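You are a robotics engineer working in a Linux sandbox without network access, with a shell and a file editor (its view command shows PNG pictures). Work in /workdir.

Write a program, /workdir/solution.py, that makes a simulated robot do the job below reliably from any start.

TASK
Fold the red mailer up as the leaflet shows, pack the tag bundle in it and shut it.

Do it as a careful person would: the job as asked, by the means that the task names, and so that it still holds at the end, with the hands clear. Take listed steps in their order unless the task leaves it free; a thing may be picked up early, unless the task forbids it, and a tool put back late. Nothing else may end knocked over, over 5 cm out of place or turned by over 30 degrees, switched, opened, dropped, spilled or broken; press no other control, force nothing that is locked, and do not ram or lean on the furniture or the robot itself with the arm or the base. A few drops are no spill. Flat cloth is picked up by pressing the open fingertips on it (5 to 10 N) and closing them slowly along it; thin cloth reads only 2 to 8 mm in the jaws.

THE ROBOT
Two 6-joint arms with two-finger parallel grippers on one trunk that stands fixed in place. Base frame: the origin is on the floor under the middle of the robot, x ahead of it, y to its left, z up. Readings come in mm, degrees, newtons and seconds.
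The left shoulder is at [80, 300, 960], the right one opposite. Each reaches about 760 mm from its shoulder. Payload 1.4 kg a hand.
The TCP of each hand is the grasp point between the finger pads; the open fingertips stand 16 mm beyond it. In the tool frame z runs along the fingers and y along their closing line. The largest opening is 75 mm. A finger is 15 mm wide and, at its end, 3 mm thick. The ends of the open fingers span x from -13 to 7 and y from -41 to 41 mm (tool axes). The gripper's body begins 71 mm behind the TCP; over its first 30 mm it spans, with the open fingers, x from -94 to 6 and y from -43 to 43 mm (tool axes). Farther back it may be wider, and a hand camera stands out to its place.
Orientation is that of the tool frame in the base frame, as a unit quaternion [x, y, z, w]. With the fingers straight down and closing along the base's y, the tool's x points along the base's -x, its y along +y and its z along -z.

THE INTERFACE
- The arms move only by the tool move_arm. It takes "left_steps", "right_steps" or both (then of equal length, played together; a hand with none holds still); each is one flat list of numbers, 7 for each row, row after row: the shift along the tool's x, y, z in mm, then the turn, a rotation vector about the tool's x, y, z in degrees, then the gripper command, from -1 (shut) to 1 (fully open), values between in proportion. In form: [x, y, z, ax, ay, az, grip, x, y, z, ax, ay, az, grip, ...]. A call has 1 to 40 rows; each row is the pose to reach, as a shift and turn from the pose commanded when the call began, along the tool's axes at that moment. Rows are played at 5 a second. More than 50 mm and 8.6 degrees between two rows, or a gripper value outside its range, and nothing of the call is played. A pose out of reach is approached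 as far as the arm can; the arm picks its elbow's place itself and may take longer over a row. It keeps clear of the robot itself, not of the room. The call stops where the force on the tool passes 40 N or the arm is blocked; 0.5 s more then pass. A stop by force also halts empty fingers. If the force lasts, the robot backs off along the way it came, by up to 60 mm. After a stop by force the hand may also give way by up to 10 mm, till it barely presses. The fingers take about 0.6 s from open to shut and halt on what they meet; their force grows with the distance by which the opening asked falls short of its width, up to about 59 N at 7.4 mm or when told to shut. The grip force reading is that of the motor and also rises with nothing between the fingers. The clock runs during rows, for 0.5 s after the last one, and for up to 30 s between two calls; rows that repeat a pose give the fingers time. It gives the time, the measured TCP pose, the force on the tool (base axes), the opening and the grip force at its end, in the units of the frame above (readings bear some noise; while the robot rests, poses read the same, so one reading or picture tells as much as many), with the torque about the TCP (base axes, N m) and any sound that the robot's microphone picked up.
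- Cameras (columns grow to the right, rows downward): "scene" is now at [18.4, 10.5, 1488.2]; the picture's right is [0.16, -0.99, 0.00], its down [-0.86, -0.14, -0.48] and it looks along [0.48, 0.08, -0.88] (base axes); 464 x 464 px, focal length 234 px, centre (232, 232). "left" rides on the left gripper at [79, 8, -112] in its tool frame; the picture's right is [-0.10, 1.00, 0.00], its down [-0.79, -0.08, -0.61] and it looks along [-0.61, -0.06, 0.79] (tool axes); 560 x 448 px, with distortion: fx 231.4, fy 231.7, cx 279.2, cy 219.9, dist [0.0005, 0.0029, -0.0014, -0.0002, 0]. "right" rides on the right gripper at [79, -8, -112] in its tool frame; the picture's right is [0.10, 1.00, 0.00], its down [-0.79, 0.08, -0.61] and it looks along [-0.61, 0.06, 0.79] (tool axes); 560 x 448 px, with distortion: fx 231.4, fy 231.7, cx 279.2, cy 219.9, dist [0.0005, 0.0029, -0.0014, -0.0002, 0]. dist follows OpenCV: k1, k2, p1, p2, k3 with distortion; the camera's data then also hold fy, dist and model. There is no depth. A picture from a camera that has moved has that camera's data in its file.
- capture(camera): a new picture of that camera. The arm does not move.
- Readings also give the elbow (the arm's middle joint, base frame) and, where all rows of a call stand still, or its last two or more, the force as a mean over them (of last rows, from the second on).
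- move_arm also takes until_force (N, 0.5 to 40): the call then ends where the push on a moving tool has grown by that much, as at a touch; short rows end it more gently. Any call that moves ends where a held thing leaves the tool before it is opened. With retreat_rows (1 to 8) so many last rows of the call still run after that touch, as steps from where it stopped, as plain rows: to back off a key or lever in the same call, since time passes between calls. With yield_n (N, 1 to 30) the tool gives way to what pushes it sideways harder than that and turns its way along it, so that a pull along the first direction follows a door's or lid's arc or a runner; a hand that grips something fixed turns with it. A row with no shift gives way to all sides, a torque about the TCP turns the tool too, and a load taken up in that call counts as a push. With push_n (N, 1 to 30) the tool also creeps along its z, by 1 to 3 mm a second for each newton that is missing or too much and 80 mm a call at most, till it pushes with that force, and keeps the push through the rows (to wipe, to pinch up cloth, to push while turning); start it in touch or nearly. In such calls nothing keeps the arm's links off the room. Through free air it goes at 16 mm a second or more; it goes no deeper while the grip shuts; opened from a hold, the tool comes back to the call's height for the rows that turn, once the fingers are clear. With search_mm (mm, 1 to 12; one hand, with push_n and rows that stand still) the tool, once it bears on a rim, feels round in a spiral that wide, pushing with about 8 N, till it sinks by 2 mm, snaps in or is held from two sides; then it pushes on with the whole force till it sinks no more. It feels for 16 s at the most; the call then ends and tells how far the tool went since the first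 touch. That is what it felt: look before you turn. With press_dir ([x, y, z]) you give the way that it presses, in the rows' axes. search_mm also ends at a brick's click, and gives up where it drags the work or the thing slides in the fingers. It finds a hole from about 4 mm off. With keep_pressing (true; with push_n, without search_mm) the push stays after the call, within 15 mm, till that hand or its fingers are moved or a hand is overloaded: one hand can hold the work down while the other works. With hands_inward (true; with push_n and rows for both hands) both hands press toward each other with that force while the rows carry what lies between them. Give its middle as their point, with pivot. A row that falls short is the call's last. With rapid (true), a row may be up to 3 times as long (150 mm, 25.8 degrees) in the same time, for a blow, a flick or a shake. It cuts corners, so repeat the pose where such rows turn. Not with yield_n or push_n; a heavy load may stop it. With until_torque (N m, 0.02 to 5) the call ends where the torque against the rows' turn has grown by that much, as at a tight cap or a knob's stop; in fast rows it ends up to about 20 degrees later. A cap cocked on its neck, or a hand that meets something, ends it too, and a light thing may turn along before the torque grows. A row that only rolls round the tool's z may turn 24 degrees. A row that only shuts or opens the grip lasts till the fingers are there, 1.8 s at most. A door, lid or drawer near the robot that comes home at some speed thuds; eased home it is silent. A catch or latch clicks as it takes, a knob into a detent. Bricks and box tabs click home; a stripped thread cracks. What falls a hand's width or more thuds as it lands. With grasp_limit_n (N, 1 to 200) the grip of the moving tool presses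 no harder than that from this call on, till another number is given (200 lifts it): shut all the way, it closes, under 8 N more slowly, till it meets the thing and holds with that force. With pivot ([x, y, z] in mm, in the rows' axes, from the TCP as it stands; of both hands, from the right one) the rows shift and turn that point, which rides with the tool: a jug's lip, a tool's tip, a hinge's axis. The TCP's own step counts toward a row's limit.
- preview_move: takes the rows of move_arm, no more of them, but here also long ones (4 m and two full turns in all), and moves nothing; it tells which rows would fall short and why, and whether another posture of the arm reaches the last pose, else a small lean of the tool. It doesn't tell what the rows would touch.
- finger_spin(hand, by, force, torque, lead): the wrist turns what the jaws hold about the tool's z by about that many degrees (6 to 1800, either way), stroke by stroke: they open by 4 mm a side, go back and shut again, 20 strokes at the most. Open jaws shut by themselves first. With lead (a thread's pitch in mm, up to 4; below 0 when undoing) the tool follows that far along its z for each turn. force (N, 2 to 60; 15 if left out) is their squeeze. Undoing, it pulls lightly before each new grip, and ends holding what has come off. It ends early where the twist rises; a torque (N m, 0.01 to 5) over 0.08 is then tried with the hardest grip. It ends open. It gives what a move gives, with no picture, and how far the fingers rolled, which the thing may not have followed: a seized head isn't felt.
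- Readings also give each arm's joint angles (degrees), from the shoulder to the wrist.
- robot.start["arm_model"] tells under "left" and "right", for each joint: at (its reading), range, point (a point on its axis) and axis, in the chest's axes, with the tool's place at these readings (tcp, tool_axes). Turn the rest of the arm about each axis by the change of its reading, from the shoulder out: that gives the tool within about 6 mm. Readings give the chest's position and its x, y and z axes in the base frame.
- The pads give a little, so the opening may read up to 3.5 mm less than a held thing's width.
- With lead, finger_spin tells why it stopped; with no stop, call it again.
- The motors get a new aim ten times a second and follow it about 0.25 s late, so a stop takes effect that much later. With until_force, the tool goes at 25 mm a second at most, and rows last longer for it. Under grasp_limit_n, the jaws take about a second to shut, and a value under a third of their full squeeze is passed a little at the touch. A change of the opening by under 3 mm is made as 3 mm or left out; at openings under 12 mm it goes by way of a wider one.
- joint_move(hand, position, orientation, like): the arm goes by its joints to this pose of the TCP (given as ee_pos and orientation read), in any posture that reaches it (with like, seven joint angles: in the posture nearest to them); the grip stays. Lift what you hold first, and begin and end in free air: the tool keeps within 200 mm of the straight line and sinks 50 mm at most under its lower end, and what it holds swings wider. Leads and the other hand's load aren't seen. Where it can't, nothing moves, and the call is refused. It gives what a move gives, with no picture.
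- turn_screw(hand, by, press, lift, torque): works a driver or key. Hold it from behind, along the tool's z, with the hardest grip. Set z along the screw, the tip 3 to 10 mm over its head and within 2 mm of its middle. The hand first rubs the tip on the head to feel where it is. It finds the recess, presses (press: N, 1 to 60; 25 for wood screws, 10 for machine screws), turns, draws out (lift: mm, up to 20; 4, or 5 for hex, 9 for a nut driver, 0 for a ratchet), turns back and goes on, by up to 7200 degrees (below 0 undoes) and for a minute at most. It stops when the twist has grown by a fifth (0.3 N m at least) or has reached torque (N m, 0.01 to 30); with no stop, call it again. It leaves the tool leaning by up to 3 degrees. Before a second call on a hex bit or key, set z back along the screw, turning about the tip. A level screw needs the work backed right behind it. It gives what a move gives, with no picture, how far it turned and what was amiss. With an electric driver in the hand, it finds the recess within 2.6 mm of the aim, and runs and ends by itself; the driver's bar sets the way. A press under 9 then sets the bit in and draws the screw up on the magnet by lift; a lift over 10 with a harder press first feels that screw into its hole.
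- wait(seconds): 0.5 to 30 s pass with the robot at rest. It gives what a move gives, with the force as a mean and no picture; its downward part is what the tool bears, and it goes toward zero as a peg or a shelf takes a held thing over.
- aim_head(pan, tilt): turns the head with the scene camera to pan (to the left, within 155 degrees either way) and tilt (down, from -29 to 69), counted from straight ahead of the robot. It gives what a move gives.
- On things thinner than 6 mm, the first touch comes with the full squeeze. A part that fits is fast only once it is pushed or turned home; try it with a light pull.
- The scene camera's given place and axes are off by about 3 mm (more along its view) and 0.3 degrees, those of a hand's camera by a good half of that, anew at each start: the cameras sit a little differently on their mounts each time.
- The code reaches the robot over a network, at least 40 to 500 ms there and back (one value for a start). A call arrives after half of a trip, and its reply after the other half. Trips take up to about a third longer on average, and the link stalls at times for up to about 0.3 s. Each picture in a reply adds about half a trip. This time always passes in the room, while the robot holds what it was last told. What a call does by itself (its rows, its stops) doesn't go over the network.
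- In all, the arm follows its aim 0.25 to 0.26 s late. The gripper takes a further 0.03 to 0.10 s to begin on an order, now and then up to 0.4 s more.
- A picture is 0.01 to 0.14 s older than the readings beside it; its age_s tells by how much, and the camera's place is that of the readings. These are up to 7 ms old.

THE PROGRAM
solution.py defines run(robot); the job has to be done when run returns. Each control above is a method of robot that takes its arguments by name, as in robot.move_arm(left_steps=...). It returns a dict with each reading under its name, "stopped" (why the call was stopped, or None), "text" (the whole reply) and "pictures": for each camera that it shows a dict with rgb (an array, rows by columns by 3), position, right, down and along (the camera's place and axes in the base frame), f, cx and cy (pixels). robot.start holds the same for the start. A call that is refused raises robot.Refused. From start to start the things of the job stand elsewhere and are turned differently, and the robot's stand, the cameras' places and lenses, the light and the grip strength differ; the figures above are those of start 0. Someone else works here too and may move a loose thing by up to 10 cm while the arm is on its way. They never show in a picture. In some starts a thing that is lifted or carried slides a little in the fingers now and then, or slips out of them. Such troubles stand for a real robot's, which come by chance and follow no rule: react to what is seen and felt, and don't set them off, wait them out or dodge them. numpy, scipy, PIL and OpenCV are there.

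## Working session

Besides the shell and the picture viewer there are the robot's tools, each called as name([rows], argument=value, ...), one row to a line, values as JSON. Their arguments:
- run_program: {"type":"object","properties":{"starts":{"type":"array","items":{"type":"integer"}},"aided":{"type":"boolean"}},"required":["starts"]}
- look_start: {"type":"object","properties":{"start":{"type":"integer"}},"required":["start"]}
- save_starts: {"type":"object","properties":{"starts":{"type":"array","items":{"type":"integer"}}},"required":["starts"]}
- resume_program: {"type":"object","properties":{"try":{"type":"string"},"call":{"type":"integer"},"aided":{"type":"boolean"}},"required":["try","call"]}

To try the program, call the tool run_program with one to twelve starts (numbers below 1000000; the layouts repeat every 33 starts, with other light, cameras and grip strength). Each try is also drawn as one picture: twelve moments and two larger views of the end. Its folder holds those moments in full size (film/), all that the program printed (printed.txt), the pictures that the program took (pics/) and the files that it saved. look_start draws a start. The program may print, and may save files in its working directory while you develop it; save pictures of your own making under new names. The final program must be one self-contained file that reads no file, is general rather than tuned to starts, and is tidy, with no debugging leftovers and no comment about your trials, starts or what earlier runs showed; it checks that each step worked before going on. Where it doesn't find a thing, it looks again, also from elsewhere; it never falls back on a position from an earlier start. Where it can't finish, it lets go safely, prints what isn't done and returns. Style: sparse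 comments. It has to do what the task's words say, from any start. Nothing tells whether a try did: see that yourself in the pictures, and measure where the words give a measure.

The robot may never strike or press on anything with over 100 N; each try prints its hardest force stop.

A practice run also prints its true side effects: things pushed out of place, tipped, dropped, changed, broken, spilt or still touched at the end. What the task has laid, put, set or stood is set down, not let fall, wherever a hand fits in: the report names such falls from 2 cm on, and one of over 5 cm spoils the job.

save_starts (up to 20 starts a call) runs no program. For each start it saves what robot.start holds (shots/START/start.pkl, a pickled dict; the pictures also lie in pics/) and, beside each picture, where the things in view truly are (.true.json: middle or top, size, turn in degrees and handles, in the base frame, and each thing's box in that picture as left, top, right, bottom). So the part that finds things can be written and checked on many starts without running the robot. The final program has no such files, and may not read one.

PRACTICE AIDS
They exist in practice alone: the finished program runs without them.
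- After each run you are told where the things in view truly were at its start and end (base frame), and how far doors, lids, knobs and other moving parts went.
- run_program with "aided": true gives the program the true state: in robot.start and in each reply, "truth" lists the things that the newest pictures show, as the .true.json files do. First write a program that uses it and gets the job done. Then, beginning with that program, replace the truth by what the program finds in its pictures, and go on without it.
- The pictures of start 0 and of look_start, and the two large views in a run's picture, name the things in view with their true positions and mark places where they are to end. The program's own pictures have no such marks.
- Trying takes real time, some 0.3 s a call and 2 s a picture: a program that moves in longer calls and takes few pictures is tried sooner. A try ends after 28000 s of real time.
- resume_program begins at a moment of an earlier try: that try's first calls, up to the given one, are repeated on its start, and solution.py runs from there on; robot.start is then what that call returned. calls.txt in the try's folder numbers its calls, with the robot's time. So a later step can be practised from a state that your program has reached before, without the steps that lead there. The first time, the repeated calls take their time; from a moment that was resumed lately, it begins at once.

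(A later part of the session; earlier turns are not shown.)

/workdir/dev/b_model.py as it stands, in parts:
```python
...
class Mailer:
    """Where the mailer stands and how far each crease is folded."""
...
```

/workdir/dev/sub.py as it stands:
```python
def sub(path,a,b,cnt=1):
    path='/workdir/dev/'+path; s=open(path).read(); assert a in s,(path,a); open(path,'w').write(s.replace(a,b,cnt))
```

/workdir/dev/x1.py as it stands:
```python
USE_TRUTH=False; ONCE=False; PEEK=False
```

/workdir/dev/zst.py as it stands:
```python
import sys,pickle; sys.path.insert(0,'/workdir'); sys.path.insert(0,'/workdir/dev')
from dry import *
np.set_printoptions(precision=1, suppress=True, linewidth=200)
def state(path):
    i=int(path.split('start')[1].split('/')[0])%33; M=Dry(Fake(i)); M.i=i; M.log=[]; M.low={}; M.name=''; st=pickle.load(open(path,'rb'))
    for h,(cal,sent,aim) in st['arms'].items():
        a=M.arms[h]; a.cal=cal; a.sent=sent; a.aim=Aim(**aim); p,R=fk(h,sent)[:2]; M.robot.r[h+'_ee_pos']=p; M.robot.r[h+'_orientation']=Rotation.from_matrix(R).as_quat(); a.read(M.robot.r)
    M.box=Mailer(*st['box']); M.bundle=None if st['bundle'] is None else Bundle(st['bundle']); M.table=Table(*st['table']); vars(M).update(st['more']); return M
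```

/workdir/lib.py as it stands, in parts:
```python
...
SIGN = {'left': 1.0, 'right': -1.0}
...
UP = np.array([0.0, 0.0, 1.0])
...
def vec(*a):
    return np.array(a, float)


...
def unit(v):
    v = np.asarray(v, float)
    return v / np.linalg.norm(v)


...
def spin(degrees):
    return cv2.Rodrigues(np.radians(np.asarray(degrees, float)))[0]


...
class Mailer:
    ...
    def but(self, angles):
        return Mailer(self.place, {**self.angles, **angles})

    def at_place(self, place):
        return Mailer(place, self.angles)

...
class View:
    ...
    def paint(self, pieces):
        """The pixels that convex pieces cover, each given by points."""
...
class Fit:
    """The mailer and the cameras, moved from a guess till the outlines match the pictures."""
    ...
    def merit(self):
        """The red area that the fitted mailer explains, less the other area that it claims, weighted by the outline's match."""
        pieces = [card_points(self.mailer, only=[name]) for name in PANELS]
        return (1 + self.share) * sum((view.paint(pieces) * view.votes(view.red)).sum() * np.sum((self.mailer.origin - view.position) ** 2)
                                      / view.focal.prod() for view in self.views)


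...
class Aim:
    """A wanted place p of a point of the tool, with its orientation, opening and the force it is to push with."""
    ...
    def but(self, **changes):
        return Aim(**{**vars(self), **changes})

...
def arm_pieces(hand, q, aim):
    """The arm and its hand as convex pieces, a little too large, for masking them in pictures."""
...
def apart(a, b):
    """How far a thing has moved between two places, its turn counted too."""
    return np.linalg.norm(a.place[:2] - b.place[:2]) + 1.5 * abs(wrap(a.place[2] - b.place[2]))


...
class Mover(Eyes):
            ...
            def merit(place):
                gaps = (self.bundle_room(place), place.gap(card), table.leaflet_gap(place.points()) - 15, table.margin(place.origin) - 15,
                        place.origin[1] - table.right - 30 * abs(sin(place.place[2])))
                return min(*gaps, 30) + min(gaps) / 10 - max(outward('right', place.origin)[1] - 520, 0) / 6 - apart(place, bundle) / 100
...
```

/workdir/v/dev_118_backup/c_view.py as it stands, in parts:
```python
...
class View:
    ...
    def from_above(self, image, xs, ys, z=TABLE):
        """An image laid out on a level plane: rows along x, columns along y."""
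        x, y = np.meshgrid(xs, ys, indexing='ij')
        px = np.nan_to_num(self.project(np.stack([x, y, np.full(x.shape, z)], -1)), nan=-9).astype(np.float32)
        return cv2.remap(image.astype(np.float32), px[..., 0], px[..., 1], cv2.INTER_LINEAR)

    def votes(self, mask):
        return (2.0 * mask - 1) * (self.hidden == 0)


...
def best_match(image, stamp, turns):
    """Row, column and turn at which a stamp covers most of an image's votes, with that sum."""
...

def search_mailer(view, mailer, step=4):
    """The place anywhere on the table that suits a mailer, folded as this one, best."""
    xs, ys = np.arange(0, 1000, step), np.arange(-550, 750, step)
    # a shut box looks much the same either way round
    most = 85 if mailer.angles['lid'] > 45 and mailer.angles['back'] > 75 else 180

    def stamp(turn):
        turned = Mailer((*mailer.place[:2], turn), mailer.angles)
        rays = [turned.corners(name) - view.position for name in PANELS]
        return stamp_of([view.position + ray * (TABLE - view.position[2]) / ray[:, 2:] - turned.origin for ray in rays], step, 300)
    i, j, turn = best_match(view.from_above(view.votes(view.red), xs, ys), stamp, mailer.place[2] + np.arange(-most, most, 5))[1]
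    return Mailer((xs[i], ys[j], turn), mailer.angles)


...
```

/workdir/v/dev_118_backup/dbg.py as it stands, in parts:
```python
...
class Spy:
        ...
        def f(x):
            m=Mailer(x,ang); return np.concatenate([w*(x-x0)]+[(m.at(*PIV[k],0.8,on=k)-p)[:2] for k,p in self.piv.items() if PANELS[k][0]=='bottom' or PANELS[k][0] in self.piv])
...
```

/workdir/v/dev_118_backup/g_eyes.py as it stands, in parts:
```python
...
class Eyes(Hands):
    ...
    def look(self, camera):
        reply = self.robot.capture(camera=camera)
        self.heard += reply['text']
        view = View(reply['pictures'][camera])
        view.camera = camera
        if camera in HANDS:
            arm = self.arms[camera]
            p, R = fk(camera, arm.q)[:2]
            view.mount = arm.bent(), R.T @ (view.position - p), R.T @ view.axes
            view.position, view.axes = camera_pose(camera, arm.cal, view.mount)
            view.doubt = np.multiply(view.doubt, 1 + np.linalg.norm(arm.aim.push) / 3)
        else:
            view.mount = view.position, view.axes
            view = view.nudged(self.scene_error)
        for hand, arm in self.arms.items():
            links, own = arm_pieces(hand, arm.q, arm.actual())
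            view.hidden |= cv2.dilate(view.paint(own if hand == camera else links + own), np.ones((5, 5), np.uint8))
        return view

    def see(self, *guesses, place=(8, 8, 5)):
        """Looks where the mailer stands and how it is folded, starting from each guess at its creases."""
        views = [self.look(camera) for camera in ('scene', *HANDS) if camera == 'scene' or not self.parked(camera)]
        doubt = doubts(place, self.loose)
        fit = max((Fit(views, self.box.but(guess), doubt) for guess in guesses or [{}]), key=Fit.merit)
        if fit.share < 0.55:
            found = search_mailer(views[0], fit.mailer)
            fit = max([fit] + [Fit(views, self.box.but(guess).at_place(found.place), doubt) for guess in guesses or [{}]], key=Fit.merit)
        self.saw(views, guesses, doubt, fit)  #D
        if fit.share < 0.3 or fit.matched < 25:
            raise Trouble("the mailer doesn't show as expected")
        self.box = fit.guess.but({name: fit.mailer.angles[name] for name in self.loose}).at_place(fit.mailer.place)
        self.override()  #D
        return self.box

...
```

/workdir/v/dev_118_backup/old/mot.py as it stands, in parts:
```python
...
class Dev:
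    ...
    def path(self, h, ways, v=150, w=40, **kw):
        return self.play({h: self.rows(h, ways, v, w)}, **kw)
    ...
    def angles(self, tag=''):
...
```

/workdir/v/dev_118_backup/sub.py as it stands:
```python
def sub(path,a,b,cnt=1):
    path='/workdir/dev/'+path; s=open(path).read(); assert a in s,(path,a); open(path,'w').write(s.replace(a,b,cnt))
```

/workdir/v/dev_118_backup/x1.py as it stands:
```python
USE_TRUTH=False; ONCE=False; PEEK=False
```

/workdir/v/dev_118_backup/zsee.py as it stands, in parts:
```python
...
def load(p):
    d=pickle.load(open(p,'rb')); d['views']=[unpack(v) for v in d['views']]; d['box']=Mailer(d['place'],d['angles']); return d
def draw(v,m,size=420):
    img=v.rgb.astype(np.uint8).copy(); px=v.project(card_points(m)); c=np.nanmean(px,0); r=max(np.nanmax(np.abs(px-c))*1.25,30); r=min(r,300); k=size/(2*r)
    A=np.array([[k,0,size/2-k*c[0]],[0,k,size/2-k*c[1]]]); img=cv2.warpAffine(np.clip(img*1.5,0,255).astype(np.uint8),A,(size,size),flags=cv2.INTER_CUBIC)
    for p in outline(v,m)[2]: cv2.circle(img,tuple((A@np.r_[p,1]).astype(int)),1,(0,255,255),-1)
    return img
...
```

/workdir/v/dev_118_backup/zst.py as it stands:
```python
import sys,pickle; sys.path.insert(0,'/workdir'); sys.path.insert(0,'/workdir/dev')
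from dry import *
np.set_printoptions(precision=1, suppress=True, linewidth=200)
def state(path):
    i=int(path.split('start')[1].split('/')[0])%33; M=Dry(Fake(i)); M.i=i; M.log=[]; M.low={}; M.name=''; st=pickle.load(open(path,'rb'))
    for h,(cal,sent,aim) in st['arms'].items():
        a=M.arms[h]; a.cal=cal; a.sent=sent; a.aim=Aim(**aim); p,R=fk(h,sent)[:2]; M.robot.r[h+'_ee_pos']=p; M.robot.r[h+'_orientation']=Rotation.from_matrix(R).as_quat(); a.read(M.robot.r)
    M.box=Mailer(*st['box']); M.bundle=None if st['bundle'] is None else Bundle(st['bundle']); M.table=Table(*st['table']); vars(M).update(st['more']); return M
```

View /workdir/v/a.png

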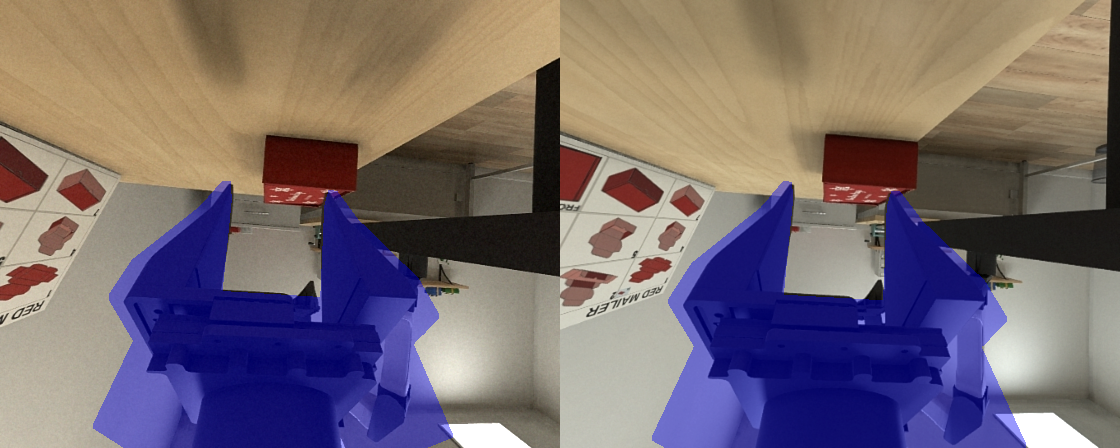

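```bash
cd /workdir && python3 - <<'E'
import sys; sys.path.insert(0,'/workdir/dev')
from sub import sub
sub('g_eyes.py',"""            view.hidden |= cv2.dilate(view.paint(own if hand == camera else links + own), np.ones((5, 5), np.uint8))
""","""            # the last piece of a hand is the bracket that its own camera looks out of
            view.hidden |= cv2.dilate(view.paint(own[:-1] if hand == camera else links + own), np.ones((5, 5), np.uint8))
""")
E
./mk.sh dev/x1.py
cat > dev/zq.py <<'E'
import sys; sys.path.insert(0,'/workdir/dev')
from zsee import *
import zst,glob
print=__builtins__.print
def mask(M,hand,v,w):
    arm=M.arms[hand]; aim=Aim(vec(0,0,0),np.eye(3),w,tip=0*UP)
    off=vec(79,8*SIGN[hand],-112)+arm.cal[11:14]
    ax=np.column_stack([unit(vec(-0.1*SIGN[hand],1,0)),unit(vec(-.79,-.08*SIGN[hand],-.61)),unit(vec(-.61,-.06*SIGN[hand],.79))])
    v=copy.copy(v); v.position,v.axes=off,spin(arm.cal[14:17])@ax
    return cv2.dilate(v.paint(arm_pieces(hand,arm.q,aim)[1][:-1]),np.ones((5,5),np.uint8))
for r,n in ((26,438),(26,486),(26,498),(23,433),(28,399),(30,455),(7,398),(951,377)):
    p=f'runs/122_start{r}'; d=load(f'{p}/see{n}.pk'); v=d['views'][-1]; M=zst.state(p+'/state10.pk'); v.hidden=mask(M,'right',v,66)
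    print(r,n,[(round(f.merit()),round(f.mailer.angles['lid'])) for f in (Fit(d['views'],d['box'].but(g),d['doubt']) for g in d['guesses'])])
E
python3 dev/zq.py
```

```text
26 438 [(39723, 90), (39692, 89), (39560, 89), (27663, 30)]
26 486 [(40024, 90), (36304, 87), (40026, 89), (27880, 30)]
26 498 [(40067, 90), (39959, 89), (40037, 89), (27857, 30)]
23 433 [(31379, 90), (31430, 89), (31134, 89), (22123, 41)]
28 399 [(28675, 90), (28910, 89), (28698, 89), (20382, 44)]
30 455 [(29346, 90), (29323, 89), (28988, 89), (19288, 33)]
7 398 [(30407, 90), (30458, 89), (30441, 89), (20656, 33)]
951 377 [(29852, 90), (29638, 89), (29716, 89), (18904, 29)]
```

```bash
cd /workdir && python3 - <<'E'
import sys; sys.path.insert(0,'/workdir/dev')
from sub import sub
sub('c_view.py','''def search_mailer(view, mailer, step=4):
    """The place anywhere on the table that suits a mailer, folded as this one, best."""
    xs, ys = np.arange(0, 1000, step), np.arange(-550, 750, step)
''','''def search_mailer(view, mailer, farthest=1000, step=4):
    """The place on the table that suits a mailer, folded as this one, best."""
    xs, ys = np.arange(0, 1000, step), np.arange(-550, 750, step)
''')
sub('c_view.py','''    i, j, turn = best_match(view.from_above(view.votes(view.red), xs, ys), stamp, mailer.place[2] + np.arange(-most, most, 5))[1]
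''','''    votes = view.from_above(view.votes(view.red), xs, ys)
    votes[xs > farthest] = np.minimum(votes[xs > farthest], 0)
    i, j, turn = best_match(votes, stamp, mailer.place[2] + np.arange(-most, most, 5))[1]
''')
sub('g_eyes.py',"found = search_mailer(views[0], fit.mailer)","found = search_mailer(views[0], fit.mailer, self.table.leaflet[0])")
E
grep -n "class Table" -A22 dev/b_model.py; ./mk.sh dev/x1.py
cat > dev/zq.py <<'E'
import sys; sys.path.insert(0,'/workdir/dev')
from zsee import *
import zst,glob
print=__builtins__.print
for p in ('runs/122_start26','runs/122_start951','runs/122_start30'):
    T=zst.state(p+'/state10.pk').table; out=[]
    for f in sorted(glob.glob(p+'/see*.pk'))[1::6]+(['runs/122_start26/see470.pk'] if '26' in p else []):
        d=load(f); m=Mailer(*d['fit']) if '470' not in f else d['box']
        a=search_mailer(d['views'][0],m,T.leaflet[0]); b=search_mailer(d['views'][0],m); t=d['true'] if d['true'] is not None else m.place
        out.append(f'{f[-6:-3]}:{np.linalg.norm(a.place[:2]-t[:2]):.0f}/{np.linalg.norm(b.place[:2]-t[:2]):.0f}')
    print(p,T.leaflet,*out)
E
python3 dev/zq.py
```

```text
131:class Table:
132-    def __init__(self, front, right, left, leaflet):
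133-        self.front, self.right, self.left, self.leaflet = front, right, left, leaflet
134-
135-    def margin(self, p):
136-        x, y, _ = p.T
137-        return np.min([x - self.front, y - self.right, self.left - y], axis=0)
138-
139-    def leaflet_gap(self, points):
140-        x, y, height = (points - TABLE * UP).T
141-        return np.max([self.leaflet[0] + 0.35 * height - x, self.leaflet[1] - y, height - 320], axis=0).min(0)
runs/122_start26 [ 738. -134.] 025:2/2 057:3/3 115:5/5 143:3/3 180:5/5 209:1/1 229:3/3 248:3/3 267:3/3 294:2/2 341:0/0 375:1/1 406:4/4 442:3/3 475:3/3 470:10/387
runs/122_start951 [ 576. -150.] 030:2/2 083:6/6 117:4/4 150:6/7 178:2/2 207:7/4 230:4/9 280:7/7 314:97/84 345:96/105 379:4/4
runs/122_start30 [788. -98.] 030:1/1 064:3/3 097:8/8 152:7/7 179:6/6 215:6/6 244:2/2 263:7/7 283:7/7 328:6/6 367:5/5 398:5/5 435:53/475
```

```bash
cd /workdir && cat > dev/zq.py <<'E'
import sys; sys.path.insert(0,'/workdir/dev')
from zsee import *
import zst,glob
print=__builtins__.print
ims=[]
for f in ('runs/122_start951/see314.pk','runs/122_start951/see345.pk','runs/122_start30/see435.pk'):
    T=zst.state(f[:f.rindex('/')]+'/state10.pk').table
    d=load(f); m=Mailer(*d['fit']); v=d['views'][0]
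    a=search_mailer(v,m,T.leaflet[0]); print(d['who'],m.place,a.place)
    v2=copy.copy(v); v2.rgb=np.where(v.hidden[...,None]>0,v.rgb*0.6+np.array([0,0,70]),v.rgb)
    ims.append(np.vstack([draw(v2,m,320),draw(v2,a,320)]))
cv2.imwrite('v/a.png',np.hstack(ims)[...,::-1])
E
python3 dev/zq.py
```

```text
attempt [413.   76.1 -89.2] [508.   90.   85.8]
steady [412.   75.3 -89. ] [ 508.   82. -264.]
fold_tuck [471.   74.8 -87.3] [ 524.    70.  -267.3]
```

View /workdir/v/a.png

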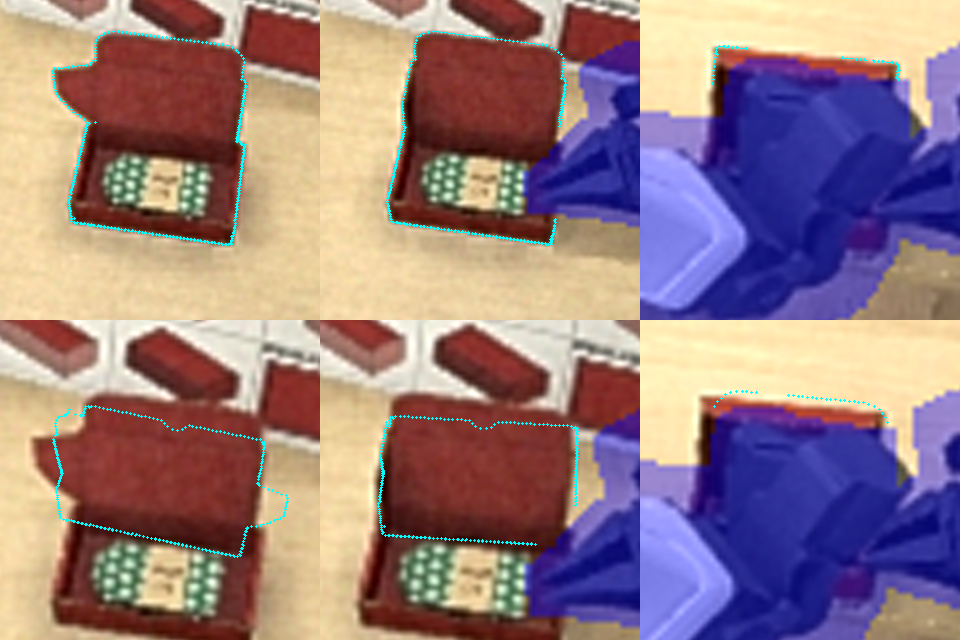

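```bash
cd /workdir && python3 - <<'E'
import sys; sys.path.insert(0,'/workdir/dev')
from sub import sub
sub('c_view.py','''    # a shut box looks much the same either way round
    most = 85 if mailer.angles['lid'] > 45 and mailer.angles['back'] > 75 else 180
''','''    # a box looks much the same either way round
    most = 85 if mailer.angles['front'] > 45 else 180
''')
E
./mk.sh dev/x1.py
cat > dev/zq.py <<'E'
import sys; sys.path.insert(0,'/workdir/dev')
from zsee import *
import zst,glob
print=__builtins__.print
for p in sys.argv[1:]:
    T=zst.state(p+'/state10.pk').table; out=[]
    for f in sorted(glob.glob(p+'/see*.pk'))[1::3]:
        d=load(f); m=Mailer(*d['fit'])
        if d['true'] is None or apart(m,Mailer(d['true']))>30: continue
        a=search_mailer(d['views'][0],m.at_place(m.place+(60,-70,0)),T.leaflet[0]); a=Fit(d['views'],m.at_place(a.place),d['doubt']).mailer; e=apart(a,m)
        out.append(f'{f[-6:-3]}{d["who"]}:{e:.0f}' if e>4 else '.')
    print(p,*out)
E
export OMP_NUM_THREADS=1; python3 dev/zq.py runs/122_start951 runs/122_start30 runs/122_start23 & python3 dev/zq.py runs/122_start26 runs/122_start7 runs/122_start28; wait
```

```text
runs/122_start951 . . . . . . . . . . 207raise_walls:4 . . . . . 314attempt:185 330wing:186 345steady:185 362bend_tuck:82 .
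runs/122_start30 . . . . . 131back_wall:4 . . . . . . . . . . . . . . . . . . . .
runs/122_start23 . . . . . . . . . . . . . . . . . . . . . . 404steady:8 .
runs/122_start26 . . . . . . . . . . . . . . . . . . . . . . . . . 423bend_tuck:85 . . . .
runs/122_start7 . . . . . . . . . . . . . . . . . . . . 363attempt:182 . .
runs/122_start28 . . . . 113pinch_lid:4 . . . . . . . . . 260steady:4 . . . . . 384bend_tuck:83 .
```

```bash
cd /workdir && python3 - <<'E'
import sys; sys.path.insert(0,'/workdir/dev')
from sub import sub
sub('c_view.py','''    # a box looks much the same either way round
    most = 85 if mailer.angles['front'] > 45 else 180
''','''    votes, most = view.from_above(view.votes(view.red), xs, ys), 180
    votes[xs > farthest] = np.minimum(votes[xs > farthest], 0)
    if mailer.angles['front'] > 45:
        # a box looks much the same either way round, and what lies in it isn't red
        votes, most = cv2.morphologyEx(votes, cv2.MORPH_CLOSE, np.ones((17, 17), np.uint8)), 60
''')
sub('c_view.py','''    votes = view.from_above(view.votes(view.red), xs, ys)
    votes[xs > farthest] = np.minimum(votes[xs > farthest], 0)
    i, j''','''    i, j''')
E
./mk.sh dev/x1.py; export OMP_NUM_THREADS=1; python3 dev/zq.py runs/122_start951 runs/122_start30 runs/122_start23 & python3 dev/zq.py runs/122_start26 runs/122_start7 runs/122_start28; wait
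```

```text
runs/122_start26 . . . . . . . . . . . . . . . . . . . . . . . . . . . . . .
runs/122_start7 . . . . . . . . . . . . . . . . . . . . . . .
runs/122_start28 . . . . 113pinch_lid:4 . . . . . . . . . 260steady:4 . . . . . . .
runs/122_start951 . . . . . . . . . . 207raise_walls:4 . . . . . . . . . .
runs/122_start30 . . . . . 131back_wall:4 . . . . . . . . . . . . . . . . . . . .
runs/122_start23 . . . . . . . . . . . . . . . . . . . . . . 404steady:7 .
```

```bash
cd /workdir
python3 final.py && cp solution.py v/final_123.py && rm -rf v/dev_123_backup && cp -r dev v/dev_123_backup && wc solution.py && grep -n '#D\|open(\|pickle\|truth' solution.py; head -30 solution.py
```

```text
unused local lift_side a
2082 lines; longest 140 ; over 140: 0
  2082  13229 105795 solution.py
"""Folds the red mailer, packs the tag bundle in it and shuts it.

A model of the mailer's panels is fitted to the pictures before and after every fold. The arms' and cameras' errors are
learnt from views of the flat blank, and forces are applied by commanding the soft joints beyond the touch.
Lengths are in mm, angles in degrees, forces in N.
"""
import copy
from contextlib import suppress
from functools import partial

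import cv2
import numpy as np
from scipy.ndimage import maximum_filter1d
from scipy.optimize import least_squares
from scipy.sparse import csr_matrix
from scipy.sparse.csgraph import dijkstra
from scipy.spatial import ConvexHull
from scipy.spatial.distance import cdist
from scipy.spatial.transform import Rotation

HANDS = ('left', 'right')
SIGN = {'left': 1.0, 'right': -1.0}
OTHER = {'left': 'right', 'right': 'left'}
TABLE = 740.0
UP = np.array([0.0, 0.0, 1.0])

# ---------------------------------------------------------------- arms

LIMITS = np.array([[-148, 173], [-88, 118], [2, 175], [-88, 88], [2, 178], [-118, 118]], float)
ZERO = np.array([0, 0, 13.77, -13.77, 90, 0])
```

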